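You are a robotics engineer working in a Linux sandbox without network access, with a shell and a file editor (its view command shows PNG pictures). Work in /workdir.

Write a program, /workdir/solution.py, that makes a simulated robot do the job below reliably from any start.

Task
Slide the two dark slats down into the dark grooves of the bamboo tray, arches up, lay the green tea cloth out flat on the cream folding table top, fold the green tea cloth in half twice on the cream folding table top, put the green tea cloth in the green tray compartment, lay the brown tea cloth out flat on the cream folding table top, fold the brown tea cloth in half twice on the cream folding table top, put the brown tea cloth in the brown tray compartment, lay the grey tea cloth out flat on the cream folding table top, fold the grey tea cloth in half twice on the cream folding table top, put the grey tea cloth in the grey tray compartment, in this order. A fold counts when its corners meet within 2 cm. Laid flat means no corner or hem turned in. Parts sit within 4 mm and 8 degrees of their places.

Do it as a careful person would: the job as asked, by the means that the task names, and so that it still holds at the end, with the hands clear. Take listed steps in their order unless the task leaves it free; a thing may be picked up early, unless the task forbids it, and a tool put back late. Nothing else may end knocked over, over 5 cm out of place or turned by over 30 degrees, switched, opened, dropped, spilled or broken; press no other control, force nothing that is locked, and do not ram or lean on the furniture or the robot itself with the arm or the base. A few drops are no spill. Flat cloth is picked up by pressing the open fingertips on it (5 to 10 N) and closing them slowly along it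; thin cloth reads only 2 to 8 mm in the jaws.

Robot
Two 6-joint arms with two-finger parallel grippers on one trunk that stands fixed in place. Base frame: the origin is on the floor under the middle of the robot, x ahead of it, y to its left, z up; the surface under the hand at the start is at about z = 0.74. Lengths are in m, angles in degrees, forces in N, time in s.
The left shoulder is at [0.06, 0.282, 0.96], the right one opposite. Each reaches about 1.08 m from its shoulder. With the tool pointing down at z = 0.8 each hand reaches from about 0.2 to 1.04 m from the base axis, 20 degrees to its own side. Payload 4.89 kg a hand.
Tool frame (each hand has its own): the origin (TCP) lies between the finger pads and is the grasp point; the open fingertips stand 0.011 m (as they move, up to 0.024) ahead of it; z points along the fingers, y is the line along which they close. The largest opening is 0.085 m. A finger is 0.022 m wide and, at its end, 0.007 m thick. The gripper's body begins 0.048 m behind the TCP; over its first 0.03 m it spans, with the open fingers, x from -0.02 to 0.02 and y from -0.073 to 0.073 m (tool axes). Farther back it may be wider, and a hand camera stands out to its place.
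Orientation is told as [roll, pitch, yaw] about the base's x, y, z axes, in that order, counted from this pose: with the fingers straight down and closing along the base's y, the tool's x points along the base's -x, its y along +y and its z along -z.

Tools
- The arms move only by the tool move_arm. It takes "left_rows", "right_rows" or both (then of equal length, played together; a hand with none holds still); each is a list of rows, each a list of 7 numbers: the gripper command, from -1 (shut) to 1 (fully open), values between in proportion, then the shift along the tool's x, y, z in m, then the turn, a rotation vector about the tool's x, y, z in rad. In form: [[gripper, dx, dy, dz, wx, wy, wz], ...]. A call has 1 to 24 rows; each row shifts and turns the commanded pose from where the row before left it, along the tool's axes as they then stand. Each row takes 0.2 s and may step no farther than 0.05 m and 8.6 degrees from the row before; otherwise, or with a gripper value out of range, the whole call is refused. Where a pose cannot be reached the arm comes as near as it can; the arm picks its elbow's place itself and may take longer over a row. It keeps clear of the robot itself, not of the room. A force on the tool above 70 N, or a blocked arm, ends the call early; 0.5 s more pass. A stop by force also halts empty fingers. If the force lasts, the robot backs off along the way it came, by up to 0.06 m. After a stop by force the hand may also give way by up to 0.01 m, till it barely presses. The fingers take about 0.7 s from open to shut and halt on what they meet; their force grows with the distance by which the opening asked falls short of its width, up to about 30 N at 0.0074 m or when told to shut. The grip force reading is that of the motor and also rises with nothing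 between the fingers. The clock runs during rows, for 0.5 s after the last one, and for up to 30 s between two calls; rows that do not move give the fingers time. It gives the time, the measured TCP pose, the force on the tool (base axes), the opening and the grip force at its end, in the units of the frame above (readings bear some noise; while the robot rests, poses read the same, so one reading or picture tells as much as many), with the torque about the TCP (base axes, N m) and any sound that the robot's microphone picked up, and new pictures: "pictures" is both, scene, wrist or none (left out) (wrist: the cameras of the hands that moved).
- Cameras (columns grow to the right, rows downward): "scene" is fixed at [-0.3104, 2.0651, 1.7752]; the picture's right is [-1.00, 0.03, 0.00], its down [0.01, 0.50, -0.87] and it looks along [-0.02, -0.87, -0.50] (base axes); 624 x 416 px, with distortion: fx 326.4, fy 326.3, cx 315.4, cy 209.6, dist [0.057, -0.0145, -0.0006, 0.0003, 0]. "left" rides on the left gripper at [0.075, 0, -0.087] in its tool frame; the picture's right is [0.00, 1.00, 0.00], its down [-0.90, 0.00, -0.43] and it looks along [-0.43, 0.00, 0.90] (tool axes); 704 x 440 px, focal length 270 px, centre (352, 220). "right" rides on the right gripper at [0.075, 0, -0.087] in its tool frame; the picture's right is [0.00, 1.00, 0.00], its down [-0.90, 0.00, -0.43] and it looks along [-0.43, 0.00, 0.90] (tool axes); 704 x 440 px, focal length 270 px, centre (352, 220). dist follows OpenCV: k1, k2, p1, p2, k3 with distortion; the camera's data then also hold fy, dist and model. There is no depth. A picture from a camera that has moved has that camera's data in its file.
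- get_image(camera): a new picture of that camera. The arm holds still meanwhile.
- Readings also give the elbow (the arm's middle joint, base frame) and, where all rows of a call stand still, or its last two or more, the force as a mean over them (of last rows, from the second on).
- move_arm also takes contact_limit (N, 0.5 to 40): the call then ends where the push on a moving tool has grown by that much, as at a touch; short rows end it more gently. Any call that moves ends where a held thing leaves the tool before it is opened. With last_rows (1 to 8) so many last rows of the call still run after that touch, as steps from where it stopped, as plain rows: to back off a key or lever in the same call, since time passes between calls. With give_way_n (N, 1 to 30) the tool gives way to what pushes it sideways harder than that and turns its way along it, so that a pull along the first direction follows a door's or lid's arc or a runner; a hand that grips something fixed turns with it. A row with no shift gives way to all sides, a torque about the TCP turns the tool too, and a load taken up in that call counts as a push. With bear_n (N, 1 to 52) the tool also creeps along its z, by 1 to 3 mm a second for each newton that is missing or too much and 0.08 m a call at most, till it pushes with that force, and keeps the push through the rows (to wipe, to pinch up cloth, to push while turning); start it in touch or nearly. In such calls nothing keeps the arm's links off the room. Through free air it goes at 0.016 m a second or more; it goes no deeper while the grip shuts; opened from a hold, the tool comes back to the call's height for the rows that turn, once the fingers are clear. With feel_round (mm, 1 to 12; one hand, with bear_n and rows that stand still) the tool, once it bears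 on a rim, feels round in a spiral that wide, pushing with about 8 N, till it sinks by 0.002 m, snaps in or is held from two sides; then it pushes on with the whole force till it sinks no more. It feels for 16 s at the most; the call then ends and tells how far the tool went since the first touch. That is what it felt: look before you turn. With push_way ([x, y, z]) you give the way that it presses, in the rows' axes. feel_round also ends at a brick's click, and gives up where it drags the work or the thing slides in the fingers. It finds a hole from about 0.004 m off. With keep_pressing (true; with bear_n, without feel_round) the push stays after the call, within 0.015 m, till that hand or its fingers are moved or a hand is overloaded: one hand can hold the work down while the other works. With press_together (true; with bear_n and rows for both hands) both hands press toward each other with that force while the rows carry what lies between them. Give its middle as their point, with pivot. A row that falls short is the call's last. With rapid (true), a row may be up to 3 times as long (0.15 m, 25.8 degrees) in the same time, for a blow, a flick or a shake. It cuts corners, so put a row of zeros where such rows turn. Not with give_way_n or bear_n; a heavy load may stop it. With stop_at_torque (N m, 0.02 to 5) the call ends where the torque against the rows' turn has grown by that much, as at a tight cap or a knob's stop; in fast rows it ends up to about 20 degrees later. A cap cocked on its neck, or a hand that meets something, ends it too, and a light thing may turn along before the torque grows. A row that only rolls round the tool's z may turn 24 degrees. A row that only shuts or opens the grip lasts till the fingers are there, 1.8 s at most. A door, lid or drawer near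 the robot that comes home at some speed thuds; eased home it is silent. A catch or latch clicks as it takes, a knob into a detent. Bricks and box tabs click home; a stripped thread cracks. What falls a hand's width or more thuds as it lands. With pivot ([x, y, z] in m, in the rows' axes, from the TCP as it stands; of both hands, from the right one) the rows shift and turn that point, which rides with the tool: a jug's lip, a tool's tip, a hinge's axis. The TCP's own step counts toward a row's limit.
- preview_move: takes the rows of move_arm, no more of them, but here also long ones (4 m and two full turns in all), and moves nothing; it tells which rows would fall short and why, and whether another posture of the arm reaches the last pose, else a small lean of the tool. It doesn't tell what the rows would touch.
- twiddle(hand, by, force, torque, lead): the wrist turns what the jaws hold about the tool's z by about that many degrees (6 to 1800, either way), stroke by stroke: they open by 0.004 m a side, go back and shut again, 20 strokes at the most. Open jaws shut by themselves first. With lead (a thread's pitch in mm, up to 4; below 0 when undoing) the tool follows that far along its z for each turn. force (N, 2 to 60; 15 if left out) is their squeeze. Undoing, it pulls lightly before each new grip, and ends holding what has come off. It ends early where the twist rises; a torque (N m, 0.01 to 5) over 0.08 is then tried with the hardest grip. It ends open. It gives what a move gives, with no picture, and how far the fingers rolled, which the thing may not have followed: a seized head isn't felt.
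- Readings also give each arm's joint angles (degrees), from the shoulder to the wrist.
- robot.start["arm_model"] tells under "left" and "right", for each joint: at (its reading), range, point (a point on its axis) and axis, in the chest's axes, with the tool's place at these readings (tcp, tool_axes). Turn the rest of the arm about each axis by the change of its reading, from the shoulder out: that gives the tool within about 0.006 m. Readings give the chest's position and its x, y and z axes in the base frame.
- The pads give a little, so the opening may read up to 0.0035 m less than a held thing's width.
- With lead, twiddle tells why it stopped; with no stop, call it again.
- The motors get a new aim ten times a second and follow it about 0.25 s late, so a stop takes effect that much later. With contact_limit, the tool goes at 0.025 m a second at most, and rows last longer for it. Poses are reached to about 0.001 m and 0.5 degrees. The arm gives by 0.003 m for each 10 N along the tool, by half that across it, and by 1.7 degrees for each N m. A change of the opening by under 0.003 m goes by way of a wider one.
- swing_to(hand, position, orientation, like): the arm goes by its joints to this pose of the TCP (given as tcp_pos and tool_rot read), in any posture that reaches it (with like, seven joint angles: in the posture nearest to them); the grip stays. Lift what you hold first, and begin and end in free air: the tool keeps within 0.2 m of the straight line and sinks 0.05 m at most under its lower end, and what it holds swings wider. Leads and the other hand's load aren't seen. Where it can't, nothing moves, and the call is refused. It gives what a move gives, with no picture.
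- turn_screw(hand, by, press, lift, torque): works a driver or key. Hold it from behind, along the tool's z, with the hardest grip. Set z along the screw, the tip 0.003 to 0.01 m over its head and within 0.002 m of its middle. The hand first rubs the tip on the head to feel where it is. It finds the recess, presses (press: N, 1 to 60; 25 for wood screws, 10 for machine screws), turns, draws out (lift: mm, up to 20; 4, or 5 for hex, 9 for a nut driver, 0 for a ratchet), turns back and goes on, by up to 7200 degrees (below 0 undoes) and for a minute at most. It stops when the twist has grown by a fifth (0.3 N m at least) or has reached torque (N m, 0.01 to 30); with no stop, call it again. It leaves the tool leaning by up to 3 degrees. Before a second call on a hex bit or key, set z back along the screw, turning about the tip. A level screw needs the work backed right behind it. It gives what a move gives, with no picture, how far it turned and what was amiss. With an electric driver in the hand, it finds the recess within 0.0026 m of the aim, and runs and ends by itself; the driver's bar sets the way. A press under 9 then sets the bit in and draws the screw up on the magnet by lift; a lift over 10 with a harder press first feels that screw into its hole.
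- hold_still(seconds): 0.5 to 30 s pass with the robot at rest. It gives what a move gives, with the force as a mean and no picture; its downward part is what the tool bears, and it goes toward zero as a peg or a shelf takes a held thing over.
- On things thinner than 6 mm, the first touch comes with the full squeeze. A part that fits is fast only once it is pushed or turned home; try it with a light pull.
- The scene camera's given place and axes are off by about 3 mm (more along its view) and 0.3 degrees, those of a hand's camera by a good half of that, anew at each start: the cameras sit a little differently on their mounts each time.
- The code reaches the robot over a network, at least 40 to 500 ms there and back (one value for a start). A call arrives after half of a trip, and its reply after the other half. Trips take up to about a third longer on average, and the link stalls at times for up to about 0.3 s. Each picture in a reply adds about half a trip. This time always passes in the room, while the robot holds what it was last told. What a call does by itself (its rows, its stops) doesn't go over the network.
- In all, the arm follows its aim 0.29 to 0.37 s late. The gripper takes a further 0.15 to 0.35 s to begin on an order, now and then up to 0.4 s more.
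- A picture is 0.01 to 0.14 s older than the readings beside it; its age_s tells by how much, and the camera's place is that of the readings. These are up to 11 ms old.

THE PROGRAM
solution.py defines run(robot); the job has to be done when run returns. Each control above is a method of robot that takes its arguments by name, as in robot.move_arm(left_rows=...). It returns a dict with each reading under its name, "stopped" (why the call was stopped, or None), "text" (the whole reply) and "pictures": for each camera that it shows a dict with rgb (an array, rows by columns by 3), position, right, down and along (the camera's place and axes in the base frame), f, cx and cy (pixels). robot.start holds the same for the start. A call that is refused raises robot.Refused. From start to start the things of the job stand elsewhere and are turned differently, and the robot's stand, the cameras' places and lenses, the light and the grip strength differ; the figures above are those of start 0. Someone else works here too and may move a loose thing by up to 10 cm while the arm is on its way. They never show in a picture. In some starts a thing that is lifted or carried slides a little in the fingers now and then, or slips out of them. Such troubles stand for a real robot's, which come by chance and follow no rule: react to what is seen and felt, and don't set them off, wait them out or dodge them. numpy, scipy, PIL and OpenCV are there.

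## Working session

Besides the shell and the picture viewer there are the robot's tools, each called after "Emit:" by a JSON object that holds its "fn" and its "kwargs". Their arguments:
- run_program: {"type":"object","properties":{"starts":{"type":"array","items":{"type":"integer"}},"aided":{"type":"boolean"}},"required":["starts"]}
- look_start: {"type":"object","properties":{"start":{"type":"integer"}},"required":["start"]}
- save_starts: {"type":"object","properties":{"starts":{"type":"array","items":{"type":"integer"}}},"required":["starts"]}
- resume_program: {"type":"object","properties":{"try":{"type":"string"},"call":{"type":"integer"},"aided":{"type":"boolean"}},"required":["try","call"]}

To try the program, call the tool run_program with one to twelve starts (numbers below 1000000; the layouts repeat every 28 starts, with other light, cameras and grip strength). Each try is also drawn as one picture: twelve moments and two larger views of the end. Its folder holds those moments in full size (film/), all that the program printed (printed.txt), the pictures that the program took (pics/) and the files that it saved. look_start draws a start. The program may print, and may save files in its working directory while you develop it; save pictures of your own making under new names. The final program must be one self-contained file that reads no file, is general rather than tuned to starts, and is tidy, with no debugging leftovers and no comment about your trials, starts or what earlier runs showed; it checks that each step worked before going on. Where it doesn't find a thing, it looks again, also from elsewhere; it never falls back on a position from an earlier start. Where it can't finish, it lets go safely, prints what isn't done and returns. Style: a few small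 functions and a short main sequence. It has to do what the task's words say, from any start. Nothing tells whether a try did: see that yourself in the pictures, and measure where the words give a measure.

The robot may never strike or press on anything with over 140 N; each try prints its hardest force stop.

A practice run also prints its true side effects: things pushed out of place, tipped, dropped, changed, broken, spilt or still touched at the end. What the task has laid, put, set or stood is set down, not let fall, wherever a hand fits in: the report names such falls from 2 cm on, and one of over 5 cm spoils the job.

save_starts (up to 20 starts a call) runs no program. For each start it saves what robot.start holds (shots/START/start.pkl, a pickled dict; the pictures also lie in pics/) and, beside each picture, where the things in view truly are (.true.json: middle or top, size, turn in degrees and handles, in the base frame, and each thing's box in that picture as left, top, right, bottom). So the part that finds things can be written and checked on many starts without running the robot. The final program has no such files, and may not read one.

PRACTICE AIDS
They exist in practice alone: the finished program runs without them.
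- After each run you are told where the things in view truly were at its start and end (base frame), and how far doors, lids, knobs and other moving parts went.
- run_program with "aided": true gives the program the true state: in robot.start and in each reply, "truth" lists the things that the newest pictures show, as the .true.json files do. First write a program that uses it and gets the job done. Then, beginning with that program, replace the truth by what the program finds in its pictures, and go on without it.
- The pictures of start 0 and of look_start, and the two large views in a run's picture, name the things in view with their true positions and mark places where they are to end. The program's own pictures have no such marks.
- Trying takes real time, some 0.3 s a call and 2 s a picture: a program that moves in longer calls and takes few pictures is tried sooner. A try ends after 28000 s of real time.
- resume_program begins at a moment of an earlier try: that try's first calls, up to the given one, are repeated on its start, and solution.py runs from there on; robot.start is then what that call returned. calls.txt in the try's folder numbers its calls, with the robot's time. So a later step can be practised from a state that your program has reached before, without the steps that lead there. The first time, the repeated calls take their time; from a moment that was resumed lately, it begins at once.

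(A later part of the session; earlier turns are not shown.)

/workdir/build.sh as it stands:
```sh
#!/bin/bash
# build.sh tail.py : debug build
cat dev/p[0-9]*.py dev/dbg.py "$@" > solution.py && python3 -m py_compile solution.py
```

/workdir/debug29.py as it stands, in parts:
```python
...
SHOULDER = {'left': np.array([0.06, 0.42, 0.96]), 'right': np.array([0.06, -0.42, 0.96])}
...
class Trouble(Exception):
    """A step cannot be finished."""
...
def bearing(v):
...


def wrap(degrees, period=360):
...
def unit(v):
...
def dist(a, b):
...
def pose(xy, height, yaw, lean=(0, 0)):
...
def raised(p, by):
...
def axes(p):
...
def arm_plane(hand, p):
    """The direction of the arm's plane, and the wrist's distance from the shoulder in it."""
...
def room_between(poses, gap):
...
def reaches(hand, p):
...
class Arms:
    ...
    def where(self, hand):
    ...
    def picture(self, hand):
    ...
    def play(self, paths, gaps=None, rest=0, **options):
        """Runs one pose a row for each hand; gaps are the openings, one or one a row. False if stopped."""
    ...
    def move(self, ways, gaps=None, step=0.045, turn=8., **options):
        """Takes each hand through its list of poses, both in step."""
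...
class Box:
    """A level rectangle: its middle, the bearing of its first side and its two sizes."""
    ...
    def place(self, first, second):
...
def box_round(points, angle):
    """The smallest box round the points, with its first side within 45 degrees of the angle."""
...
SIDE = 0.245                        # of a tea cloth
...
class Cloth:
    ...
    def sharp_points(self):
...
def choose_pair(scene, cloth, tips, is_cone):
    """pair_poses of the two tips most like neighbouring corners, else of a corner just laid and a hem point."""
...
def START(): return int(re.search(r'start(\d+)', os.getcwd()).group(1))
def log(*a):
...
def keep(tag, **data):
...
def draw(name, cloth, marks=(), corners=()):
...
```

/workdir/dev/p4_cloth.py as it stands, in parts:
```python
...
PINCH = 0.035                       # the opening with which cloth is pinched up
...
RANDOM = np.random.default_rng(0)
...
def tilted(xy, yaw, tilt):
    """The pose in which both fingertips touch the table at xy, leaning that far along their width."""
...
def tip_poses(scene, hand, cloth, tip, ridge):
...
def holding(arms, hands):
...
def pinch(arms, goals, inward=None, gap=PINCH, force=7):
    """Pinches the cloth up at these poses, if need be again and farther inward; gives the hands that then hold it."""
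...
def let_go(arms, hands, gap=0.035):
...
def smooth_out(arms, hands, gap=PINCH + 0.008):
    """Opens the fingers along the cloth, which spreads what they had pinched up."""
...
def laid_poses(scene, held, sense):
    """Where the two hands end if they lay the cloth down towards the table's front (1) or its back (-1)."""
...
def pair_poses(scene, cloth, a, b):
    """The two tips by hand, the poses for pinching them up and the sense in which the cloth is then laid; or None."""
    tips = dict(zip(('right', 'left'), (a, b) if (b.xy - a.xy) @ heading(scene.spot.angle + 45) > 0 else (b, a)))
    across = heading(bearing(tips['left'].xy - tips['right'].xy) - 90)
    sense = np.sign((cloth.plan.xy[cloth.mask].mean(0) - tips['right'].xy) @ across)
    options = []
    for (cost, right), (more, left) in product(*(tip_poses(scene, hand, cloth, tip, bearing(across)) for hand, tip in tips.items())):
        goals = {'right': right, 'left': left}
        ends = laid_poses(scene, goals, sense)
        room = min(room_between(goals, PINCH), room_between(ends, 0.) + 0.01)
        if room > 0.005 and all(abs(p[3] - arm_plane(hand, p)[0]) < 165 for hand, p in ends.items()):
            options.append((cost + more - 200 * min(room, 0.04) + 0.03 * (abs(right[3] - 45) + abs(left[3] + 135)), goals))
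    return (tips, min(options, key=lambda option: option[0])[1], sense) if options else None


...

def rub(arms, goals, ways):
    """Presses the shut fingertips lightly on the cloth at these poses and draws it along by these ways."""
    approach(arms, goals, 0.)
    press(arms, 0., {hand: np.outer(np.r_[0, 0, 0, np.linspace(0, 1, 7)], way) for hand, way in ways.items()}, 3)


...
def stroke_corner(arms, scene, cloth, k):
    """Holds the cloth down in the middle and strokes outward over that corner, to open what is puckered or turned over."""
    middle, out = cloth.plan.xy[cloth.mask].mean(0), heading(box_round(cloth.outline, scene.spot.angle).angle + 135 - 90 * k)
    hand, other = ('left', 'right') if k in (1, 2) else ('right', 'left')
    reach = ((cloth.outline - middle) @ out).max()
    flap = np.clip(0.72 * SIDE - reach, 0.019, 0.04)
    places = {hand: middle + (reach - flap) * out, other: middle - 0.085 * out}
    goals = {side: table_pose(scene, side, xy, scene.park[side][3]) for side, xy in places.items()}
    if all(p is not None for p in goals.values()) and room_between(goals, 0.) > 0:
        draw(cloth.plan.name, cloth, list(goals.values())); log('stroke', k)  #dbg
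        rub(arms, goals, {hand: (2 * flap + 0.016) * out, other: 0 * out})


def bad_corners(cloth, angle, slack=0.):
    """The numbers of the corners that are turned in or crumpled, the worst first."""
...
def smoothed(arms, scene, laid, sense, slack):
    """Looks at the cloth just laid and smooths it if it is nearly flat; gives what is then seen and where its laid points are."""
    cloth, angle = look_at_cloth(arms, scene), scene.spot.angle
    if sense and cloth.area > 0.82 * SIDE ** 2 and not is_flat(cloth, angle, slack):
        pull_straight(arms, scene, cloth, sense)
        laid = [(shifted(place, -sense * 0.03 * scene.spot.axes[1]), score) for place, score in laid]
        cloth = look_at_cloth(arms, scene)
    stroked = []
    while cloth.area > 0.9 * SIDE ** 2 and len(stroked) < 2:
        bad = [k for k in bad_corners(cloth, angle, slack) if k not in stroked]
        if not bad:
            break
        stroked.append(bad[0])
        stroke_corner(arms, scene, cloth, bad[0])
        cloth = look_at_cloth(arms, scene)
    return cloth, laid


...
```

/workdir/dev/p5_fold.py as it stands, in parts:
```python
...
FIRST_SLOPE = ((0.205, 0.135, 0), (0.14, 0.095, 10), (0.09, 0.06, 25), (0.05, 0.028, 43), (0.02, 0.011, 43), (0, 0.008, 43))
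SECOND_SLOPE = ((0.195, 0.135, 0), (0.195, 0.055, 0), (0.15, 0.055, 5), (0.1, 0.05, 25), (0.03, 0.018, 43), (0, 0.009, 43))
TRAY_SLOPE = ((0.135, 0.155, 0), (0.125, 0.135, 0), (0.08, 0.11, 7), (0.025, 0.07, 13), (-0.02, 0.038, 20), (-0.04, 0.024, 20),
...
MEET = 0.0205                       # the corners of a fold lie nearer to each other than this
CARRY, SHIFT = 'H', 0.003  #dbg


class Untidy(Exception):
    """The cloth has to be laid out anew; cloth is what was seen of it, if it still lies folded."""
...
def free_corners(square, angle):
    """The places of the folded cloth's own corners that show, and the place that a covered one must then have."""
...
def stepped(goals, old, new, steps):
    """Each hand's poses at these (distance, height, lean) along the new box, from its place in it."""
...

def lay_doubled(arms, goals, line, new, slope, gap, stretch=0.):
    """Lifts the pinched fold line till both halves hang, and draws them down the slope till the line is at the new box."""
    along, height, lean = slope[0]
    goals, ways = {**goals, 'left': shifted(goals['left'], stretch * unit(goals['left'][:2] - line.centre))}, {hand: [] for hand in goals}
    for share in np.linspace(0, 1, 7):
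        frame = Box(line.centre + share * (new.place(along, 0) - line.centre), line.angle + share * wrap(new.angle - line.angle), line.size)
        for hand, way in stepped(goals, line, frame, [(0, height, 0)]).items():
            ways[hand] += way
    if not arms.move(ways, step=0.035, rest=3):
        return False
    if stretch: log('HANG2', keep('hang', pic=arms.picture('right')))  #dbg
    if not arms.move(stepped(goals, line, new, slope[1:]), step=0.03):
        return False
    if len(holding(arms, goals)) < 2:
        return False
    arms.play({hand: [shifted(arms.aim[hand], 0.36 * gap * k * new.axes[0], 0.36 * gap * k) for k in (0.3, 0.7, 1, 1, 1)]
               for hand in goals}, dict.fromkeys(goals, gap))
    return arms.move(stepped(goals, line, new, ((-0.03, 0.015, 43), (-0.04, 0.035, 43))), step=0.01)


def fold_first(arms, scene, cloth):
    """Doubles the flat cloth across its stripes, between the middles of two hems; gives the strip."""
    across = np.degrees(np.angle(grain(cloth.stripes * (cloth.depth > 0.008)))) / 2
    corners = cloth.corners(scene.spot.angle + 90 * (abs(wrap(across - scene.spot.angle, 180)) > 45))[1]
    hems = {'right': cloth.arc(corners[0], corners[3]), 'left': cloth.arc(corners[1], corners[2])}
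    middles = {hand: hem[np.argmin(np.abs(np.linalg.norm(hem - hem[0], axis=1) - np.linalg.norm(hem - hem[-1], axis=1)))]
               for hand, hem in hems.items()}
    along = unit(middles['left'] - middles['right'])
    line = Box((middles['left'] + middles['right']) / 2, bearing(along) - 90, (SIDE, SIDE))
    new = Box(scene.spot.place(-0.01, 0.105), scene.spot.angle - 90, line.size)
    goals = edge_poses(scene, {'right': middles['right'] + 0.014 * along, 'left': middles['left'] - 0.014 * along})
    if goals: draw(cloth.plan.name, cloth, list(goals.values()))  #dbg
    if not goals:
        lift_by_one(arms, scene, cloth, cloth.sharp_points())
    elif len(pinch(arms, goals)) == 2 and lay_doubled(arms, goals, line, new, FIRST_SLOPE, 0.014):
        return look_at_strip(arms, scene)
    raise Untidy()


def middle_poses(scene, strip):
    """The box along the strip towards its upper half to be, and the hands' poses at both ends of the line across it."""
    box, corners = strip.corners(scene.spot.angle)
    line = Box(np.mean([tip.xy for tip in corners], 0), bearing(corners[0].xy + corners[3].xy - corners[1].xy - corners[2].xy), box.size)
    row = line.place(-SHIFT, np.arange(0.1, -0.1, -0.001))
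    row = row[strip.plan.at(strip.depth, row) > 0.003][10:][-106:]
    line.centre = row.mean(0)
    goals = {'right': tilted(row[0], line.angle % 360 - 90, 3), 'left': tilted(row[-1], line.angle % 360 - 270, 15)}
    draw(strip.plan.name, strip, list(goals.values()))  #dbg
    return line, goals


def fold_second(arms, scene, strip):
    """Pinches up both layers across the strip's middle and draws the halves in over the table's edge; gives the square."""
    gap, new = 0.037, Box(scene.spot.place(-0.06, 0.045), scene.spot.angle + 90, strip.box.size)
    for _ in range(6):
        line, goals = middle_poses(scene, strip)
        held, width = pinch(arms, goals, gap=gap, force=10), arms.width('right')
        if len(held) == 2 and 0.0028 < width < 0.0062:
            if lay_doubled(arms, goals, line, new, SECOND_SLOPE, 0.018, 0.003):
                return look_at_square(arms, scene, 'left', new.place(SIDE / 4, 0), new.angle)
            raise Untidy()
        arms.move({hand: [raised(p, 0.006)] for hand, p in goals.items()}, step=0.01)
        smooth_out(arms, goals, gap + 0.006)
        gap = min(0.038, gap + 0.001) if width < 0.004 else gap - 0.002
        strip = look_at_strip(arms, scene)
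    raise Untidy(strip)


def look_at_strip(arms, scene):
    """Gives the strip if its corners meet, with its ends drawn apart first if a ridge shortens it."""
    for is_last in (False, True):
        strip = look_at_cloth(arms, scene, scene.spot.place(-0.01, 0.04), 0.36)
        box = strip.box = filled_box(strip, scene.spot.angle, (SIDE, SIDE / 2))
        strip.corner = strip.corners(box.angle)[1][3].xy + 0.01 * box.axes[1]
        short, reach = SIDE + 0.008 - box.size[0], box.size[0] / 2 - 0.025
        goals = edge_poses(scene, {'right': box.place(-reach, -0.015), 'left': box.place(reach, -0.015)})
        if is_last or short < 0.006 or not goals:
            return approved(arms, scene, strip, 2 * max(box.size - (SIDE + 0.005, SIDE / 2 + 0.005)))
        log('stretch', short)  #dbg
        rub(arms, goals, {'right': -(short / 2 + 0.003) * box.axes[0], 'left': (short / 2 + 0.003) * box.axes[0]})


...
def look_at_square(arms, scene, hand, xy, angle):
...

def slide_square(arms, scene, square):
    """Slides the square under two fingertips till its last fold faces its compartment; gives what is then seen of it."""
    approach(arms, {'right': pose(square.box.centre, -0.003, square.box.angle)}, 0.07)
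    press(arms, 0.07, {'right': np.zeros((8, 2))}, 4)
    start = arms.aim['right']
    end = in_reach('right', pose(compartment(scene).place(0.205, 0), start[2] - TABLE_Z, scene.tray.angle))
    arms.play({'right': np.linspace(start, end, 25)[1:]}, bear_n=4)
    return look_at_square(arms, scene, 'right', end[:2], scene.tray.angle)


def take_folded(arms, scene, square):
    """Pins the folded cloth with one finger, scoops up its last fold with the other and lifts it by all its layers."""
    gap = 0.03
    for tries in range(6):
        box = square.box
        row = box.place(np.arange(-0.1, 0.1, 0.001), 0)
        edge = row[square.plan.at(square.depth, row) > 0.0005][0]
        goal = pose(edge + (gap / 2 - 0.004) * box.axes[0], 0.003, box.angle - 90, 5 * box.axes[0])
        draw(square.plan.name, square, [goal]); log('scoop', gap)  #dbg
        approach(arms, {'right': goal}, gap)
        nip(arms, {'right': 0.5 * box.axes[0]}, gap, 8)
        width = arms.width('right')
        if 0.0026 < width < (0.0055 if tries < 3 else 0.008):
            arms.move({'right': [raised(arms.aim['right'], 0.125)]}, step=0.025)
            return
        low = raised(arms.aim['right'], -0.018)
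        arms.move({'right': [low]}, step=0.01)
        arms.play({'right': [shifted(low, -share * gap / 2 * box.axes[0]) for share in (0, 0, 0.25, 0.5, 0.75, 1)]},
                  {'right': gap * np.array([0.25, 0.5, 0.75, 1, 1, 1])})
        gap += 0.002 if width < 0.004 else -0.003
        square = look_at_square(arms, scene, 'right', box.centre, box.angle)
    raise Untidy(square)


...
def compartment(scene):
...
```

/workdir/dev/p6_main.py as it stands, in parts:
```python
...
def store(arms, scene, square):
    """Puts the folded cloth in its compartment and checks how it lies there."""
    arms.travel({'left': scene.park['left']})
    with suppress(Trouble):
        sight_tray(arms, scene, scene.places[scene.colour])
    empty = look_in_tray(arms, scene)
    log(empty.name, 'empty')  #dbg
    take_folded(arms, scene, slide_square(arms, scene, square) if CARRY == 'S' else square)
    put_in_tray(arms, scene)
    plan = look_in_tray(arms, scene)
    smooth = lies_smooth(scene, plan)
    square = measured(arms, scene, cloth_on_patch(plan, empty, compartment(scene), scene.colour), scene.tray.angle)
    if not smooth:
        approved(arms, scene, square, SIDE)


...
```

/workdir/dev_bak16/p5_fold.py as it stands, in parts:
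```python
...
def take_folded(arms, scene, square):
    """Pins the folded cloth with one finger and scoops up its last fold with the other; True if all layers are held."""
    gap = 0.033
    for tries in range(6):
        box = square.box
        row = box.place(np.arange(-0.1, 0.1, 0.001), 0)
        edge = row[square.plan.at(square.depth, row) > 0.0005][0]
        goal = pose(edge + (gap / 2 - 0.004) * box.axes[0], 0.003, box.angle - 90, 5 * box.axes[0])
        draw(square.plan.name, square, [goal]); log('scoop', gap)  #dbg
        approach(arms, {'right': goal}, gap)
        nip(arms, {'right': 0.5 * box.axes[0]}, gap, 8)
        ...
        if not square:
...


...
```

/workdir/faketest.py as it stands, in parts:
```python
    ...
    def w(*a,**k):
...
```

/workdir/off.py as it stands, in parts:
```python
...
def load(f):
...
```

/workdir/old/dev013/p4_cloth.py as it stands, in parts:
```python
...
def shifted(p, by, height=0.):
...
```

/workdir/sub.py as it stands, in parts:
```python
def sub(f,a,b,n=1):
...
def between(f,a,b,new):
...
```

```bash
cd /workdir; cp -r dev dev_bak18
python3 - <<'E'
from sub import *
sub('p4_cloth.py',"""    for (cost, right), (more, left) in product(*(tip_poses(scene, hand, cloth, tip, bearing(across)) for hand, tip in tips.items())):
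        goals = {'right': right, 'left': left}
        ends = laid_poses(scene, goals, sense)
        room = min(room_between(goals, PINCH), room_between(ends, 0.) + 0.01)
        if room > 0.005 and all(abs(p[3] - arm_plane(hand, p)[0]) < 165 for hand, p in ends.items()):
            options.append((cost + more - 200 * min(room, 0.04) + 0.03 * (abs(right[3] - 45) + abs(left[3] + 135)), goals))
    return (tips, min(options, key=lambda option: option[0])[1], sense) if options else None
""","""    for ridge in bearing(across) + np.array([0, 90]):
        for (cost, right), (more, left) in product(*(tip_poses(scene, hand, cloth, tip, ridge) for hand, tip in tips.items())):
            goals = {'right': right, 'left': left}
            ends = laid_poses(scene, goals, sense)
            room = min(room_between(goals, PINCH), room_between(ends, 0.) + 0.01)
            if room > 0.005 and all(abs(p[3] - arm_plane(hand, p)[0]) < 165 for hand, p in ends.items()):
                options.append((cost + more - 200 * min(room, 0.04) + 0.03 * (abs(right[3] - 45) + abs(left[3] + 135)), goals))
        if options:
            return tips, min(options, key=lambda option: option[0])[1], sense
    return None
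""")
sub('p4_cloth.py','def rub(arms, goals, ways):','def rub(arms, goals, ways, force=3):')
sub('p4_cloth.py','for hand, way in ways.items()}, 3)','for hand, way in ways.items()}, force)')
sub('p4_cloth.py','rub(arms, goals, {hand: (2 * flap + 0.016) * out, other: 0 * out})','rub(arms, goals, {hand: (2 * flap + 0.016) * out, other: 0 * out}, 1.8)')
sub('p4_cloth.py',"""    stroked = []
    while cloth.area > 0.9 * SIDE ** 2 and len(stroked) < 2:
        bad = [k for k in bad_corners(cloth, angle, slack) if k not in stroked]
        if not bad:
            break
        stroked.append(bad[0])
        stroke_corner(arms, scene, cloth, bad[0])
""","""    bad = slack == 1 and cloth.area > 0.9 * SIDE ** 2 and bad_corners(cloth, angle, slack)
    if bad and RANDOM.random() < 0.5:
        stroke_corner(arms, scene, cloth, bad[0])
""")
sub('p5_fold.py',"CARRY, SHIFT = 'H', 0.003  #dbg\n","")
sub('p5_fold.py',"line.place(-SHIFT,","line.place(-0.003,")
sub('p6_main.py',"slide_square(arms, scene, square) if CARRY == 'S' else square","slide_square(arms, scene, square)")
sub('p5_fold.py',"    gap = 0.03\n","    gap = 0.033\n")
sub('p5_fold.py',"if 0.0026 < width <","if 0.0025 < width <")
sub('p5_fold.py',"gap += 0.002 if width < 0.004 else -0.003","gap = min(0.037, gap + 0.003) if width < 0.004 else max(0.027, gap - 0.003)")
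between('p5_fold.py','def lay_doubled(','def fold_first(','''def lift_doubled(arms, goals, line, new, slope):
    """Lifts the pinched fold line till both halves hang, and takes it to the top of the slope that ends at the new box."""
    along, height, _ = slope[0]
    ways = {hand: [] for hand in goals}
    for share in np.linspace(0, 1, 7):
        frame = Box(line.centre + share * (new.place(along, 0) - line.centre), line.angle + share * wrap(new.angle - line.angle), line.size)
        for hand, way in stepped(goals, line, frame, [(0, height, 0)]).items():
            ways[hand] += way
    carry(arms, ways, step=0.035, rest=3)


def carry(arms, ways, **options):
    """Takes the hands that hold the folded cloth along these ways."""
    if not arms.move(ways, **options) or len(holding(arms, ways)) < len(ways):
        raise Untidy()


def release_fold(arms, goals, line, new, gap):
    """Opens the leaning fingers while the lower ones stay on the table, and draws them off the fold."""
    arms.play({hand: [shifted(arms.aim[hand], 0.36 * gap * k * new.axes[0], 0.36 * gap * k) for k in (0.3, 0.7, 1, 1, 1)]
               for hand in goals}, dict.fromkeys(goals, gap))
    arms.move(stepped(goals, line, new, ((-0.03, 0.015, 43), (-0.04, 0.035, 43))), step=0.01)


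''')
sub('p5_fold.py',"""    elif len(pinch(arms, goals)) == 2 and lay_doubled(arms, goals, line, new, FIRST_SLOPE, 0.014):
        return look_at_strip(arms, scene)
    raise Untidy()
""","""    if not goals or len(pinch(arms, goals)) < 2:
        raise Untidy()
    lift_doubled(arms, goals, line, new, FIRST_SLOPE)
    carry(arms, stepped(goals, line, new, FIRST_SLOPE[1:]), step=0.03)
    release_fold(arms, goals, line, new, 0.014)
    return look_at_strip(arms, scene)
""")
between('p5_fold.py','def fold_second(','def look_at_strip(','''def pinch_middle(arms, scene, strip):
    """Pinches up both layers at the ends of the line across the strip's middle; gives what middle_poses gives."""
    gap = 0.037
    for _ in range(6):
        line, goals = middle_poses(scene, strip)
        held, width = pinch(arms, goals, gap=gap, force=10), arms.width('right')
        if len(held) == 2 and 0.0028 < width < 0.0062:
            return line, {**goals, 'left': shifted(goals['left'], 0.003 * unit(goals['left'][:2] - line.centre))}
        arms.move({hand: [raised(p, 0.006)] for hand, p in goals.items()}, step=0.01)
        smooth_out(arms, goals, gap + 0.006)
        gap = min(0.038, gap + 0.001) if width < 0.004 else gap - 0.002
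        strip = look_at_strip(arms, scene)
    raise Untidy(strip)


def fold_second(arms, scene, strip):
    """Lifts the strip by its middle and draws the halves in over the table's edge; gives the square."""
    new = Box(scene.spot.place(-0.06, 0.035), scene.spot.angle + 90, strip.box.size)
    line, goals = pinch_middle(arms, scene, strip)
    lift_doubled(arms, goals, line, new, SECOND_SLOPE)
    carry(arms, stepped(goals, line, new, SECOND_SLOPE[1:]), step=0.03)
    release_fold(arms, goals, line, new, 0.018)
    return look_at_square(arms, scene, 'left', new.place(SIDE / 4, 0), new.angle)


def nudge_corner(arms, scene, square, stray):
    """Holds the square at its first fold and draws a lower corner that sticks out to the uppermost one."""
    box, way = square.box, square.corner - stray
    side = np.argmax(np.abs(box.axes @ way))
    along, inward = (box.axes[k] * np.sign(box.axes[k] @ aim) for k, aim in ((side, way), (1 - side, box.centre - stray)))
    goals = {'right': tilted(stray - 0.009 * along + 0.002 * inward, box.angle % 360 - 180 + 90 * side, 0),
             'left': tilted(box.place(0.04, 0.012 - box.size[1] / 2), box.angle % 360 - 270, 20)}
    draw(square.plan.name, square, list(goals.values())); log('NUDGE', side, way @ along, way @ inward, room_between(goals, 0.))  #dbg
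    rub(arms, goals, {'right': (way @ along + 0.003) * along + 0.5 * (way @ inward) * inward, 'left': 0 * way})


''')
sub('p5_fold.py',"SECOND_SLOPE = ((0.195, 0.135, 0), (0.195, 0.055, 0), (0.15, 0.055, 5),","SECOND_SLOPE = ((0.205, 0.135, 0), (0.205, 0.055, 0), (0.16, 0.055, 5),")
E
cat > dev/e25.py <<'E'

ORDER = list(range(323, 335))
_run = run
def variant(): pass
def held(arms, scene, tag, **more):
    log('HELD', tag, round(arms.width('right') * 1000, 1), keep('held', pic=arms.picture('right'), aim={h: arms.where(h) for h in SHOULDER}, colour=scene.colour,
        table=vars(scene.table), patch=vars(compartment(scene)), **more))
def shake(arms, hands, way):
    offs = [(0, 0.04), (0, 0), (0, 0.04), (0, 0), (0.025, 0.02), (-0.02, 0.02), (0.025, 0.02), (0, 0)]
    arms.play({h: [shifted(arms.aim[h], a * way, b) for a, b in offs] for h in hands}, rest=5, rapid=True)
def fold_second(arms, scene, strip):
    new = Box(scene.spot.place(-0.06, 0.035), scene.spot.angle + 90, strip.box.size)
    line, goals = pinch_middle(arms, scene, strip)
    lift_doubled(arms, goals, line, new, SECOND_SLOPE)
    N = ((0.205, 0.055, 0), (0.16, 0.055, 5), (0.1, 0.05, 15), (0.012, 0.018, 15))
    B = ((0.205, 0.018, 0), (0.17, 0.018, 10), (0.012, 0.016, 15))
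    for k, v in enumerate(('NNKBT', 'BBKNT')[START() % 2]):
        if k: carry(arms, stepped(goals, line, new, ((0.06, 0.135, 0), (0.205, 0.135, 0))), step=0.04, rest=2)
        if v == 'K': shake(arms, goals, new.axes[0])
        if v == 'T': goals = {**goals, 'left': shifted(goals['left'], 0.005 * unit(goals['left'][:2] - line.centre))}
        carry(arms, stepped(goals, line, new, B if v == 'B' else N), step=0.03, rest=1)
        held(arms, scene, 'fold' + v, new=vars(new))
    carry(arms, stepped(goals, line, new, SECOND_SLOPE[-1:]), step=0.03)
    release_fold(arms, goals, line, new, 0.018)
    square = look_at_square(arms, scene, 'left', new.place(SIDE / 4, 0), new.angle)
    stray = max(free_corners(square, new.angle), key=lambda xy: dist(xy, square.corner))
    if dist(stray, square.corner) > 0.018:
        nudge_corner(arms, scene, square, stray)
        square = look_at_square(arms, scene, 'left', new.place(SIDE / 4, 0), new.angle)
    return square
def put_in_tray(arms, scene):
    patch = compartment(scene)
    slopes = {'N': ((0.135, 0.155, 0), (0.125, 0.135, 0), (0.08, 0.11, 7), (0.025, 0.07, 13), (-0.02, 0.038, 20), (-0.044, 0.024, 20), (-0.042, 0.016, 20)),
              'L': ((0.17, 0.155, 0), (0.16, 0.12, 0), (0.12, 0.095, 5), (0.07, 0.068, 18), (0.02, 0.05, 28), (-0.025, 0.038, 28), (-0.046, 0.026, 24), (-0.043, 0.016, 20))}
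    first = 'NL'[START() // 2 % 2]
    for k, v in enumerate((first, 'NL'[first == 'N'], 'K' + first)):
        path = [pose(patch.place(across, -0.003), height, patch.angle - 90, lean * patch.axes[0]) for across, height, lean in slopes[v[-1]]]
        if k: carry(arms, {'right': [pose(patch.place(0, -0.003), 0.155, patch.angle - 90)]}, step=0.03)
        carry(arms, {'right': path[:1]}, step=0.025, turn=6, rest=3)
        if v[0] == 'K': shake(arms, ['right'], patch.axes[0])
        carry(arms, {'right': path[1:]}, step=0.03, rest=1)
        held(arms, scene, 'tray' + v)
    let_go(arms, ['right'], 0.018)
    arms.move({'right': [shifted(path[-1], -0.015 * patch.axes[0], 0.02)]}, step=0.01)
def approved(arms, scene, cloth, apart):
    log(cloth.plan.name, 'SPREAD', round(cloth.box.angle), round(cloth.box.size[0], 2), round(apart * 1000))
    return cloth
_flat = is_flat
def is_flat(cloth, angle, slack): return _flat(cloth, angle, 1.2)
def run(robot):
    global check_time, variant, put_away
    log(time.ctime()); t0 = time.time(); late = lambda m: time.time() - t0 > m * 60
    def check_time(arms):
        if late(27): raise Trouble('cap')
    away = put_away
    def variant():
        if late(30): raise Trouble('cap')
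    def put_away(arms, scene, colour):
        if late(22): raise Trouble('cap')
        away(arms, scene, colour)
    _run(robot)
    log(time.ctime())
E
cat sub.py; ./build.sh dev/e25.py; cat faketest.py; for d in runs/029_start31{2,5,8}; do awk '/^  #/{split($4,a,"/"); s+=a[2]} /^FLAT|SPREAD|OPENOUT/{printf "%s %.0fmin; ",$0,s/60}' $d/log.txt | cut -c1-420; echo; done
```

```text
def sub(f,a,b,n=1):
    f='/workdir/dev/'+f.split('/')[-1]; s=open(f).read(); assert s.count(a)>=1,(f,a); open(f,'w').write(s.replace(a,b) if n==0 else s.replace(a,b,n))
def between(f,a,b,new):
    f='/workdir/dev/'+f.split('/')[-1]; s=open(f).read(); i=s.index(a); j=s.index(b,i) if b else len(s); open(f,'w').write(s[:i]+new+s[j:])
import sys; sys.path.insert(0,'/workdir')
import fake, solution as S, numpy as np, cv2, os, re
st=int(sys.argv[1])
R=fake.Fake(st); T=R.start['truth']
tr=[t for t in T if 'tray' in t['name']]
bk=[t for t in T if t['name']=='brown tea cloth'][0]
ty=[t for t in T if t['name'].endswith('tray')][0]
tray=S.Box(ty.get('centre',ty.get('top')),45,S.TRAY)
W={'basket':S.Box(bk.get('centre',bk.get('top')),45,S.BASKET),'cloth':None,'sc':None,'n':0,'in':[]}
h=.1225
SH={'kite':[(-.045,-.21),(-.1,-.11),(.045,.12),(.07,-.16)],'tri':[(-h,-h),(-h,h),(h,-h)],'near':[(-h,-h),(-h,h),(.07,h),(h,.07),(h,-h)],'flat':[(-h,-h),(-h,h),(h,h),(h,-h)],
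    'half':[(-h+.01,-.02),(-h+.01,.105),(h+.01,.105),(h+.01,-.02)],'quarter':[(-.04,-.02),(-.04,.1),(0.08,.1),(0.08,-.02)]}
COL={'green':(42,62,48),'brown':(72,49,41),'grey':(74,78,87)}
front=W['basket'].place(0,0.28)
def pic(p):
    im=np.full((440,704,3),50,np.uint8)
    q=lambda B,pts,z:[S.project(p,np.array([[*B.place(*x),z] for x in pts])).astype(np.int32)]
    rect=lambda a,b,u=0,v=0:[(u-a,v-b),(u-a,v+b),(u+a,v+b),(u+a,v-b)]
    F=S.Box(front,45,(1,1))
    for u in np.arange(-.6,.6,.05):
        for v in np.arange(-.665,0,.05):
            if (np.array([*F.place(u,v),.74])-p['position'])@p['along']>0.1: cv2.fillPoly(im,q(F,rect(.026,.025,u,v),.74),(160,160,160))
    if (np.array([*tray.centre,.74])-p['position'])@p['along']>0.15:
        cv2.fillPoly(im,q(tray,rect(.091,.251),.747),(170,140,87))
        for v,c in((.165,'green'),(0,'brown'),(-.165,'grey')):
            cv2.fillPoly(im,q(tray,rect(.0725,.0675,0,v),.747),COL[c])
            if c in W['in']:
                cv2.fillPoly(im,q(tray,rect(.061,.061,0,v),.747),tuple(1.3*x for x in COL[c]))
                for k in(-.012,.04): cv2.fillPoly(im,q(tray,rect(.002,.06,k,v),.747),(150,150,150))
    B=W['basket']; cv2.fillPoly(im,q(B,rect(.0775,.26),.775),(62,85,112))
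    for v,c in((.17,'green'),(0,'brown'),(-.17,'grey')):
        if c not in W['in'] and not (W['cloth'] and W['sc'].colour==c): cv2.fillPoly(im,q(B,rect(.06,.06,0,v),.76),COL[c])
    if W['cloth']:
        B=W['sc'].spot; m=cv2.fillPoly(np.zeros((440,704),np.uint8),q(B,SH[W['cloth']],.742),1); c=np.zeros_like(im); c[:]=COL[W['sc'].colour]
        c0=np.mean(SH['quarter'],0)
        for r in ([rect(.125,.002,0,v) for v in np.linspace(-.104,.104,5)] if W['cloth']!='quarter' else [rect(.1,.002,c0[0],c0[1]+v) if c0[1]>0.06 else rect(.002,.1,c0[0]+v,c0[1]) for v in(-.012,.04)]): cv2.fillPoly(c,q(B,r,.742),(150,150,150))
        im[m>0]=c[m>0]
    return im
R.pic=pic
def after(name,f):
    g=getattr(S,name)
    def w(*a,**k):
        r=g(*a,**k); W['sc']=a[1] if hasattr(a[1],'spot') else W['sc']; f(*a); return r
    setattr(S,name,w)
g0=S.find_basket
def fb(A,sc,xy):
    if sc.basket: W['basket']=sc.basket
    return g0(A,sc,xy)
S.find_basket=fb
after('fetch',lambda *a:W.update(cloth='kite'))
after('lift_by_one',lambda *a:W.update(cloth='kite'))
after('lift_by_two',lambda *a:W.update(cloth={'kite':'tri','tri':'near','near':'flat','flat':'flat'}[W['cloth']]))
def ld(A,g,line,new,*a):
    W['cloth']={'flat':'half','half':'quarter'}[W['cloth']]
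    if W['cloth']=='quarter': SH['quarter']=[W['sc'].spot.local(new.place(*p)) for p in((0,-.06),(0,.06),(.12,.06),(.12,-.06))]
after('lay_doubled',ld)
after('put_in_tray',lambda *a:(W.update(cloth=None),W['in'].append(a[1].colour)))
after('fold_first',lambda *a:0)
after('open_out',lambda *a:(W.update(cloth='kite'),a[1].colour in W['in'] and W['in'].remove(a[1].colour)))
f2=S.look_at_square
def las(A,sc,hand,xy,angle):
    SH['quarter']=[sc.spot.local(xy)+p for p in((-.06,-.06),(-.06,.06),(.06,.06),(.06,-.06))]; return f2(A,sc,hand,xy,angle)
S.look_at_square=las
S.seat_slats=lambda *a:None
w0=R.move_arm
def mv(**k):
    r=w0(**k)
    if W['cloth'] in ('quarter','half') and r['right_width']<0.003: r['right_width']=0.003
    return r
R.move_arm=mv
if len(sys.argv)>2:
    ic=S.is_caught; S.is_caught=lambda *a: ic(*a) or True
    ff=S.fold_first
    def f1(A,sc,c): S.free_fingers(A,sc); return ff(A,sc,c)
    S.fold_first=f1
if os.environ.get('REDO'):
    ap=S.approved; cnt=[0]
    def ap2(A,sc,c,a):
        cnt[0]+=1; return ap(A,sc,c,0.05 if cnt[0] in(1,3,6,7) else a)
    S.approved=ap2
    sm=S.smoothed
    def sm2(A,sc,*a):
        c,l=sm(A,sc,*a)
        if W['cloth']=='flat' and not cnt[0]:
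            for k in range(4): S.stroke_corner(A,sc,c,k); S.look_at_cloth(A,sc)
        return c,l
    S.smoothed=sm2
S.run(R)
FLAT 278.5 14min; k022_left SPREAD 44 0.25 9 16min; k024_left SPREAD 139 0.14 31 18min; OPENOUT 18min; FLAT 490.2 27min; k034_left SPREAD 46 0.25 5 28min; k036_left SPREAD 134 0.14 27 31min; OPENOUT 31min; 

FLAT 244.6 15min; k023_left SPREAD 45 0.25 8 16min; k025_left SPREAD 135 0.13 51 18min; OPENOUT 18min; FLAT 386.6 24min; k030_left SPREAD 45 0.25 8 26min; k032_left SPREAD 137 0.13 24 28min; OPENOUT 28min; FLAT 588.4 37min; k040_left SPREAD 46 0.25 8 39min; k042_left SPREAD 44 0.25 5 41min; k044_left SPREAD 46 0.25 5 42min; k046_left SPREAD 133 0.14 17 44min; k049_right SPREAD 139 0.13 22 45min; k050_right SPREAD 148

FLAT 272.7 14min; k024_left SPREAD 45 0.25 5 16min; k026_left SPREAD 51 0.25 3 17min; k028_left SPREAD 49 0.25 4 19min; k030_left SPREAD 51 0.25 4 21min; k032_left SPREAD 49 0.25 5 23min; k034_left SPREAD 135 0.14 40 26min; OPENOUT 26min; FLAT 521.6 31min; k038_left SPREAD 44 0.25 5 33min; k040_left SPREAD 136 0.13 24 35min; OPENOUT 35min; FLAT 796.6 51min; k051_left SPREAD 44 0.25 4 53min; k053_left SPREAD 133 0.13 
```

```bash
cd /workdir; sed -i "s/after('lay_doubled',ld)/after('release_fold',ld)/" faketest.py; sed -i 's/late(27)/late(23)/; s/late(30)/late(26)/; s/late(22)/late(16)/' dev/e25.py; ./build.sh dev/e25.py; mkdir -p /tmp/f/000_start311; cd /tmp/f/000_start311; for L in 3 5; do rm -f *; python3 /workdir/faketest.py $L; grep -c . log.txt; grep -E "ROOM|STOP" log.txt | awk '{print $NF}' | sort | uniq -c | head; done; grep -A40 -m1 "^FLAT" log.txt | cut -c1-170; cd /workdir; python3 - <<'E'
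import off,glob,numpy as np,solution as S
off.S=S
S.draw=lambda *a:0; S.log=print; S.rub=lambda arms,g,w:print({h:(p.round(3),S.reaches(h,p)) for h,p in g.items()},w['right'])
for n in ['312/k024','314/k029','315/k025','316/k034','317/k039','318/k034','319/k024','321/k061']:
    cl,sc=off.load(glob.glob(f'runs/029_start{n}_*.pkl')[0]); cl.box=S.box_round(cl.outline,135); C=S.free_corners(cl,135); cl.corner=C[-1]
    S.nudge_corner(None,sc,cl,max(C,key=lambda x:S.dist(x,cl.corner)))
for n in ('311/k038','316/k047','316/k049','317/k041','322/k055','316/k036','313/k044','311/k043'):
    cl,sc=off.load(glob.glob(f'runs/029_start{n}_*.pkl')[0]); r=S.choose_pair(sc,cl,cl.sharp_points(),False); print(n,r and ([p.round(2) for p in r[1].values()],r[2]))
E
```

```text
The slats are seated and the three cloths lie folded in the tray.
609
The slats are seated and the three cloths lie folded in the tray.
607
FLAT 178.4
  #86 t181 n8 2.5/0s R 0.824 0.039 h0.070 y135 l0 w35.0 L 0.670 0.192 h0.070 y-45 l0 w35.0
  #87 t182 n3 1.5/0s R 0.824 0.039 h0.004 y135 l0 w35.0 L 0.670 0.192 h0.004 y-45 l0 w35.0
  #88 t186 n14 3.7/0s R 0.824 0.039 h0.004 y135 l0 w2.0 L 0.670 0.192 h0.004 y-45 l0 w2.0
  #89 t187 n2 1.3/0s R 0.824 0.039 h0.029 y135 l0 w2.0 L 0.670 0.192 h0.029 y-45 l0 w2.0
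pinch {'right': 2.0, 'left': 2.0}
  #90 t192 n19 4.7/0s R 0.734 -0.040 h0.135 y45 l0 w2.0 L 0.888 0.113 h0.135 y-135 l0 w2.0
  #91 t195 n12 3.3/0s R 0.589 0.105 h0.008 y45 l43 w2.0 L 0.743 0.258 h0.008 y-135 l43 w2.0
  #92 t197 n5 1.9/0s R 0.593 0.101 h0.013 y45 l43 w14.0 L 0.747 0.255 h0.013 y-135 l43 w14.0
  #93 t200 n7 2.3/0s R 0.561 0.133 h0.035 y45 l43 w14.0 L 0.715 0.287 h0.035 y-135 l43 w14.0
  #94 t201 n2 1.3/0s L 0.715 0.287 h0.110 y-135 l43 w14.0 R 0.561 0.133 h0.110 y45 l43 w14.0
  #95 t203 n7 2.3/0s L 0.674 0.097 h0.238 y-135 l10 w85.0 R 0.592 -0.154 h0.130 y45 l0 w14.0
k013_left area 0.496
rect? [244. 125.] 45 0.976
stretch 0.009
  #97 t205 n6 2.1/0s R 0.667 0.073 h0.070 y45 l0 w3.0 L 0.804 0.210 h0.070 y-135 l0 w2.0
  #98 t207 n3 1.5/0s R 0.667 0.073 h0.004 y45 l0 w3.0 L 0.804 0.210 h0.004 y-135 l0 w2.0
  #99 t210 n10 2.9/0s R 0.662 0.068 h0.004 y45 l0 w3.0 L 0.810 0.215 h0.004 y-135 l0 w2.0
  #100 t211 n3 1.5/0s L 0.810 0.215 h0.110 y-135 l0 w2.0 R 0.662 0.068 h0.110 y45 l0 w3.0
  #101 t213 n6 2.1/0s L 0.674 0.097 h0.238 y-135 l10 w85.0 R 0.592 -0.154 h0.130 y45 l0 w3.0
k014_left area 0.496
rect? [244. 125.] 45 0.976
k014_left SPREAD 45 0.24 -5
  #103 t216 n8 2.5/0s R 0.760 0.123 h0.070 y136 l3 w37.0 L 0.695 0.186 h0.070 y-44 l15 w37.0
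  #104 t217 n3 1.5/0s R 0.760 0.123 h0.004 y136 l3 w37.0 L 0.695 0.186 h0.007 y-44 l15 w37.0
  #105 t221 n15 3.9/0s R 0.760 0.123 h0.004 y136 l3 w3.0 L 0.695 0.186 h0.007 y-44 l15 w2.0
  #106 t223 n2 1.3/0s R 0.760 0.123 h0.029 y136 l3 w3.0 L 0.695 0.186 h0.032 y-44 l15 w2.0
pinch {'right': 3.0, 'left': 2.0}
  #107 t227 n19 4.7/0s R 0.501 0.207 h0.135 y45 l3 w3.0 L 0.567 0.274 h0.138 y-135 l15 w2.0
  #108 t231 n13 3.5/0s R 0.637 0.070 h0.016 y45 l15 w3.0 L 0.704 0.137 h0.019 y-133 l21 w2.0
HELD foldB 3.0 k015_held
  #110 t234 n10 2.9/0s R 0.501 0.207 h0.135 y45 l3 w3.0 L 0.567 0.274 h0.138 y-135 l15 w2.0
  #111 t237 n13 3.5/0s R 0.637 0.070 h0.016 y45 l15 w3.0 L 0.704 0.137 h0.019 y-133 l21 w2.0
HELD foldB 3.0 k016_held
  #113 t240 n10 2.9/0s R 0.501 0.207 h0.135 y45 l3 w3.0 L 0.567 0.274 h0.138 y-135 l15 w2.0
  #114 t244 n13 3.5/0s R 0.501 0.207 h0.135 y45 l3 w3.0 L 0.567 0.274 h0.138 y-135 l15 w2.0
  #115 t247 n13 3.5/0s R 0.637 0.070 h0.018 y45 l15 w3.0 L 0.704 0.137 h0.021 y-133 l21 w2.0
HELD foldK 3.0 k017_held
  #117 t250 n10 2.9/0s R 0.501 0.207 h0.135 y45 l3 w3.0 L 0.567 0.274 h0.138 y-135 l15 w2.0
  #118 t253 n13 3.5/0s R 0.637 0.070 h0.018 y45 l15 w3.0 L 0.704 0.137 h0.021 y-133 l21 w2.0
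HELD foldN 3.0 k018_held
NUDGE 0 0.02235624717883368 -0.0212225125719074 0.010894229483010241
{'right': (array([  0.517,   0.142,   0.74 , -41.028,   0.   ,  -0.   ]), np.True_), 'left': (array([   0.6  ,    0.178,    0.744, -131.028,  -13.128,  -15.088]), np.True_)} [ 0.012 -0.025]
NUDGE 0 0.022132759939117095 0.0011180916353861258 0.02298444173579641
{'right': (array([  0.504,   0.133,   0.74 , -46.548,   0.   ,  -0.   ]), np.True_), 'left': (array([   0.604,    0.175,    0.744, -136.548,  -14.519,  -13.755]), np.True_)} [ 0.018 -0.018]
NUDGE 0 0.026596410091345155 0.014210686063629501 0.047265827991393686
{'right': (array([  0.53 ,   0.078,   0.74 , -45.   ,   0.   ,  -0.   ]), np.True_), 'left': (array([   0.596,    0.176,    0.744, -135.   ,  -14.142,  -14.142]), np.True_)} [-0.016  0.026]
NUDGE 0 0.03283455776259229 -0.017118734928781056 0.008918664993748847
{'right': (array([  0.504,   0.141,   0.74 , -43.815,   0.   ,  -0.   ]), np.True_), 'left': (array([   0.591,    0.173,    0.744, -133.815,  -13.847,  -14.432]), np.True_)} [ 0.02  -0.031]
NUDGE 0 0.025208921406268094 0.010039909469909734 0.04086216309279505
{'right': (array([  0.538,   0.163,   0.74 , -50.44 ,   0.   ,  -0.   ]), np.True_), 'left': (array([   0.612,    0.249,    0.744, -140.44 ,  -15.419,  -12.738]), np.True_)} [-0.014  0.025]
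NUDGE 1 0.023616278469097373 0.022858445202791507 0.0017108417796246472
{'right': (array([ 0.523,  0.133,  0.74 , 45.   ,  0.   ,  0.   ]), np.True_), 'left': (array([   0.592,    0.164,    0.744, -135.   ,  -14.142,  -14.142]), np.True_)} [-0.011 -0.027]
NUDGE 0 0.018620590365970954 -0.004752014194432277 0.007339255269026498
{'right': (array([  0.449,   0.213,   0.74 , -46.236,   0.   ,  -0.   ]), np.True_), 'left': (array([   0.544,    0.251,    0.744, -136.236,  -14.444,  -13.834]), np.True_)} [ 0.013 -0.017]
NUDGE 0 0.023404764478094236 0.009527401669453846 0.038590182700292366
{'right': (array([  0.521,   0.079,   0.74 , -45.   ,   0.   ,  -0.   ]), np.True_), 'left': (array([   0.589,    0.164,    0.744, -135.   ,  -14.142,  -14.142]), np.True_)} [-0.015  0.022]
worth 1.297382590132119
311/k038 ([array([ 0.71,  0.15,  0.74, 87.06,  0.  ,  0.  ]), array([  0.7 ,   0.27,   0.74, -92.94,  -0.  ,  -0.  ])], np.float64(-1.0))
worth 1.0378672133321247
316/k047 ([array([ 0.67, -0.06,  0.74, 84.25,  0.  ,  0.  ]), array([  0.69,   0.09,   0.74, -95.75,  -0.  ,  -0.  ])], np.float64(1.0))
worth 1.7261183942340466
316/k049 ([array([ 0.75,  0.09,  0.74, 96.97, -0.  ,  0.  ]), array([  0.74,   0.24,   0.74, -83.03,   0.  ,  -0.  ])], np.float64(-1.0))
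worth 1.5816705521578154
317/k041 ([array([ 0.67,  0.12,  0.74, 84.75,  0.  ,  0.  ]), array([  0.69,   0.27,   0.74, -95.25,  -0.  ,  -0.  ])], np.float64(-1.0))
worth 0
322/k055 None
worth 0
316/k036 None
worth 1.3245145300715893
313/k044 ([array([ 0.77,  0.15,  0.74, 86.27,  0.  ,  0.  ]), array([  0.78,   0.3 ,   0.74, -93.73,  -0.  ,  -0.  ])], np.float64(-1.0))
worth 0
311/k043 None
```

```bash
cd /workdir; python3 - <<'E'
from sub import *
between('p5_fold.py','def nudge_corner(','def look_at_strip(','''def nudge_corner(arms, square):
    """Holds the square at its first fold and draws a lower corner that sticks out up to the others; True if there was one."""
    box = square.box
    corners = free_corners(square, box.angle)
    for side in (0, 1):
        along, out = box.axes[side], box.axes[1 - side]
        stray = corners[np.argmin(corners @ along)]
        short, proud = ((corners - stray) @ along).max(), (stray - square.corner) @ out
        if short > 0.014 and proud > 0.004:
            goals = {'right': tilted(stray - 0.009 * along + max(-0.002, 0.008 - proud) * out, box.angle % 360 - 180 + 90 * side, 0),
                     'left': tilted(box.place(0.04, 0.012 - box.size[1] / 2), box.angle % 360 - 270, 20)}
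            draw(square.plan.name, square, list(goals.values())); log('NUDGE', side, short, proud, room_between(goals, 0.))  #dbg
            rub(arms, goals, {'right': short * along - 0.3 * proud * out, 'left': 0 * out})
            return True
    return False


''')
between('e25.py',"    stray = max(","        square = look_at_square(arms, scene, 'left', new.place(SIDE / 4, 0), new.angle)\n    return","    if nudge_corner(arms, square):\n")
E
./build.sh dev/e25.py; grep -n "nudge_corner" -B2 -A3 dev/e25.py; python3 - <<'E'
import off,glob,numpy as np,solution as S
off.S=S
S.draw=lambda *a:0; S.log=print; S.rub=lambda arms,g,w:print({h:(p.round(3),S.reaches(h,p)) for h,p in g.items()},w['right'])
for n in ['312/k024','314/k029','315/k025','316/k034','317/k039','318/k034','319/k024','321/k061']:
    cl,sc=off.load(glob.glob(f'runs/029_start{n}_*.pkl')[0]); cl.box=S.box_round(cl.outline,135); C=S.free_corners(cl,135); cl.corner=C[-1]
    print(n,S.nudge_corner(None,cl))
E
cd /tmp/f/000_start311; rm -f *; python3 /workdir/faketest.py 7; grep -A26 -m1 "^scoop" log.txt | cut -c1-150
```

```text
24-    release_fold(arms, goals, line, new, 0.018)
25-    square = look_at_square(arms, scene, 'left', new.place(SIDE / 4, 0), new.angle)
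26:    if nudge_corner(arms, square):
27-        square = look_at_square(arms, scene, 'left', new.place(SIDE / 4, 0), new.angle)
28-    return square
29-def put_in_tray(arms, scene):
NUDGE 1 0.02460109984582505 0.02235624717883368 0.008572218704513655
{'right': (array([ 0.53 ,  0.14 ,  0.74 , 48.972,  0.   ,  0.   ]), np.True_), 'left': (array([   0.6  ,    0.178,    0.744, -131.028,  -13.128,  -15.088]), np.True_)} [-0.011 -0.023]
312/k024 True
NUDGE 0 0.02510267933141787 0.013879572449948585 0.04418921390216499
{'right': (array([  0.524,   0.093,   0.74 , -46.548,   0.   ,  -0.   ]), np.True_), 'left': (array([   0.604,    0.175,    0.744, -136.548,  -14.519,  -13.755]), np.True_)} [-0.014  0.021]
314/k029 True
NUDGE 0 0.03889087788003896 0.014210686063629501 0.047265827991393686
{'right': (array([  0.53 ,   0.078,   0.74 , -45.   ,   0.   ,  -0.   ]), np.True_), 'left': (array([   0.596,    0.176,    0.744, -135.   ,  -14.142,  -14.142]), np.True_)} [-0.024  0.031]
315/k025 True
NUDGE 1 0.02669855032831848 0.03283455776259229 0.006140285354294409
{'right': (array([ 0.517,  0.139,  0.74 , 46.185,  0.   ,  0.   ]), np.True_), 'left': (array([   0.591,    0.173,    0.744, -133.815,  -13.847,  -14.432]), np.True_)} [-0.011 -0.026]
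316/k034 True
NUDGE 0 0.03368767197647613 0.010039909469909734 0.04086216309279505
{'right': (array([  0.538,   0.163,   0.74 , -50.44 ,   0.   ,  -0.   ]), np.True_), 'left': (array([   0.612,    0.249,    0.744, -140.44 ,  -15.419,  -12.738]), np.True_)} [-0.019  0.028]
317/k039 True
NUDGE 0 0.02404162377935929 0.008910637008986349 0.041089344952975185
{'right': (array([  0.516,   0.083,   0.74 , -45.   ,   0.   ,  -0.   ]), np.True_), 'left': (array([   0.592,    0.164,    0.744, -135.   ,  -14.142,  -14.142]), np.True_)} [-0.015  0.019]
318/k034 True
NUDGE 0 0.029996722031203443 0.008745997386691035 0.03852412062014073
{'right': (array([  0.472,   0.168,   0.74 , -46.236,   0.   ,  -0.   ]), np.True_), 'left': (array([   0.544,    0.251,    0.744, -136.236,  -14.444,  -13.834]), np.True_)} [-0.019  0.023]
319/k024 True
NUDGE 0 0.028991375549262444 0.009527401669453846 0.03903802889141102
{'right': (array([  0.521,   0.079,   0.74 , -45.   ,   0.   ,  -0.   ]), np.True_), 'left': (array([   0.589,    0.164,    0.744, -135.   ,  -14.142,  -14.142]), np.True_)} [-0.018  0.023]
321/k061 True
The slats are seated and the three cloths lie folded in the tray.
scoop 0.033
  #142 t291 n8 2.5/0s R 0.628 0.005 h0.070 y-45 l5 w33.0
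  #143 t293 n3 1.5/0s R 0.628 0.005 h0.007 y-45 l5 w33.0
  #144 t297 n14 3.7/0s R 0.639 0.016 h0.007 y-45 l5 w3.0
  #145 t298 n2 1.3/0s R 0.639 0.016 h0.032 y-45 l5 w3.0
pinch {'right': 3.0}
  #146 t300 n6 2.1/0s R 0.639 0.016 h0.157 y-45 l5 w3.0
  #147 t302 n4 1.7/0s R 0.639 0.013 h0.155 y-45 l0 w3.0
  #148 t305 n14 3.7/0s R 0.488 -0.138 h0.016 y-45 l20 w3.0
HELD trayL 3.0 k025_held
  #150 t307 n5 1.9/0s R 0.518 -0.107 h0.155 y-45 l0 w3.0
  #151 t310 n9 2.7/0s R 0.614 -0.012 h0.155 y-45 l0 w3.0
  #152 t313 n11 3.1/0s R 0.489 -0.137 h0.016 y-45 l20 w3.0
HELD trayN 3.0 k026_held
  #154 t315 n5 1.9/0s R 0.518 -0.107 h0.155 y-45 l0 w3.0
  #155 t318 n10 2.9/0s R 0.639 0.013 h0.155 y-45 l0 w3.0
  #156 t321 n13 3.5/0s R 0.639 0.013 h0.155 y-45 l0 w3.0
  #157 t325 n14 3.7/0s R 0.488 -0.138 h0.016 y-45 l20 w3.0
HELD trayKL 3.0 k027_held
  #159 t327 n4 1.7/0s R 0.488 -0.138 h0.018 y-45 l20 w18.0
  #160 t328 n3 1.5/0s R 0.477 -0.148 h0.036 y-45 l20 w18.0
  #161 t330 n2 1.3/0s R 0.477 -0.148 h0.110 y-45 l20 w18.0
  #162 t332 n8 2.5/0s R 0.555 -0.067 h0.138 y45 l10 w85.0
k028_right intray 127.491 0.0
rect? [126. 124.] 45 1.005
k028_right SPREAD 45 0.13 5
PLACED 332.0
```

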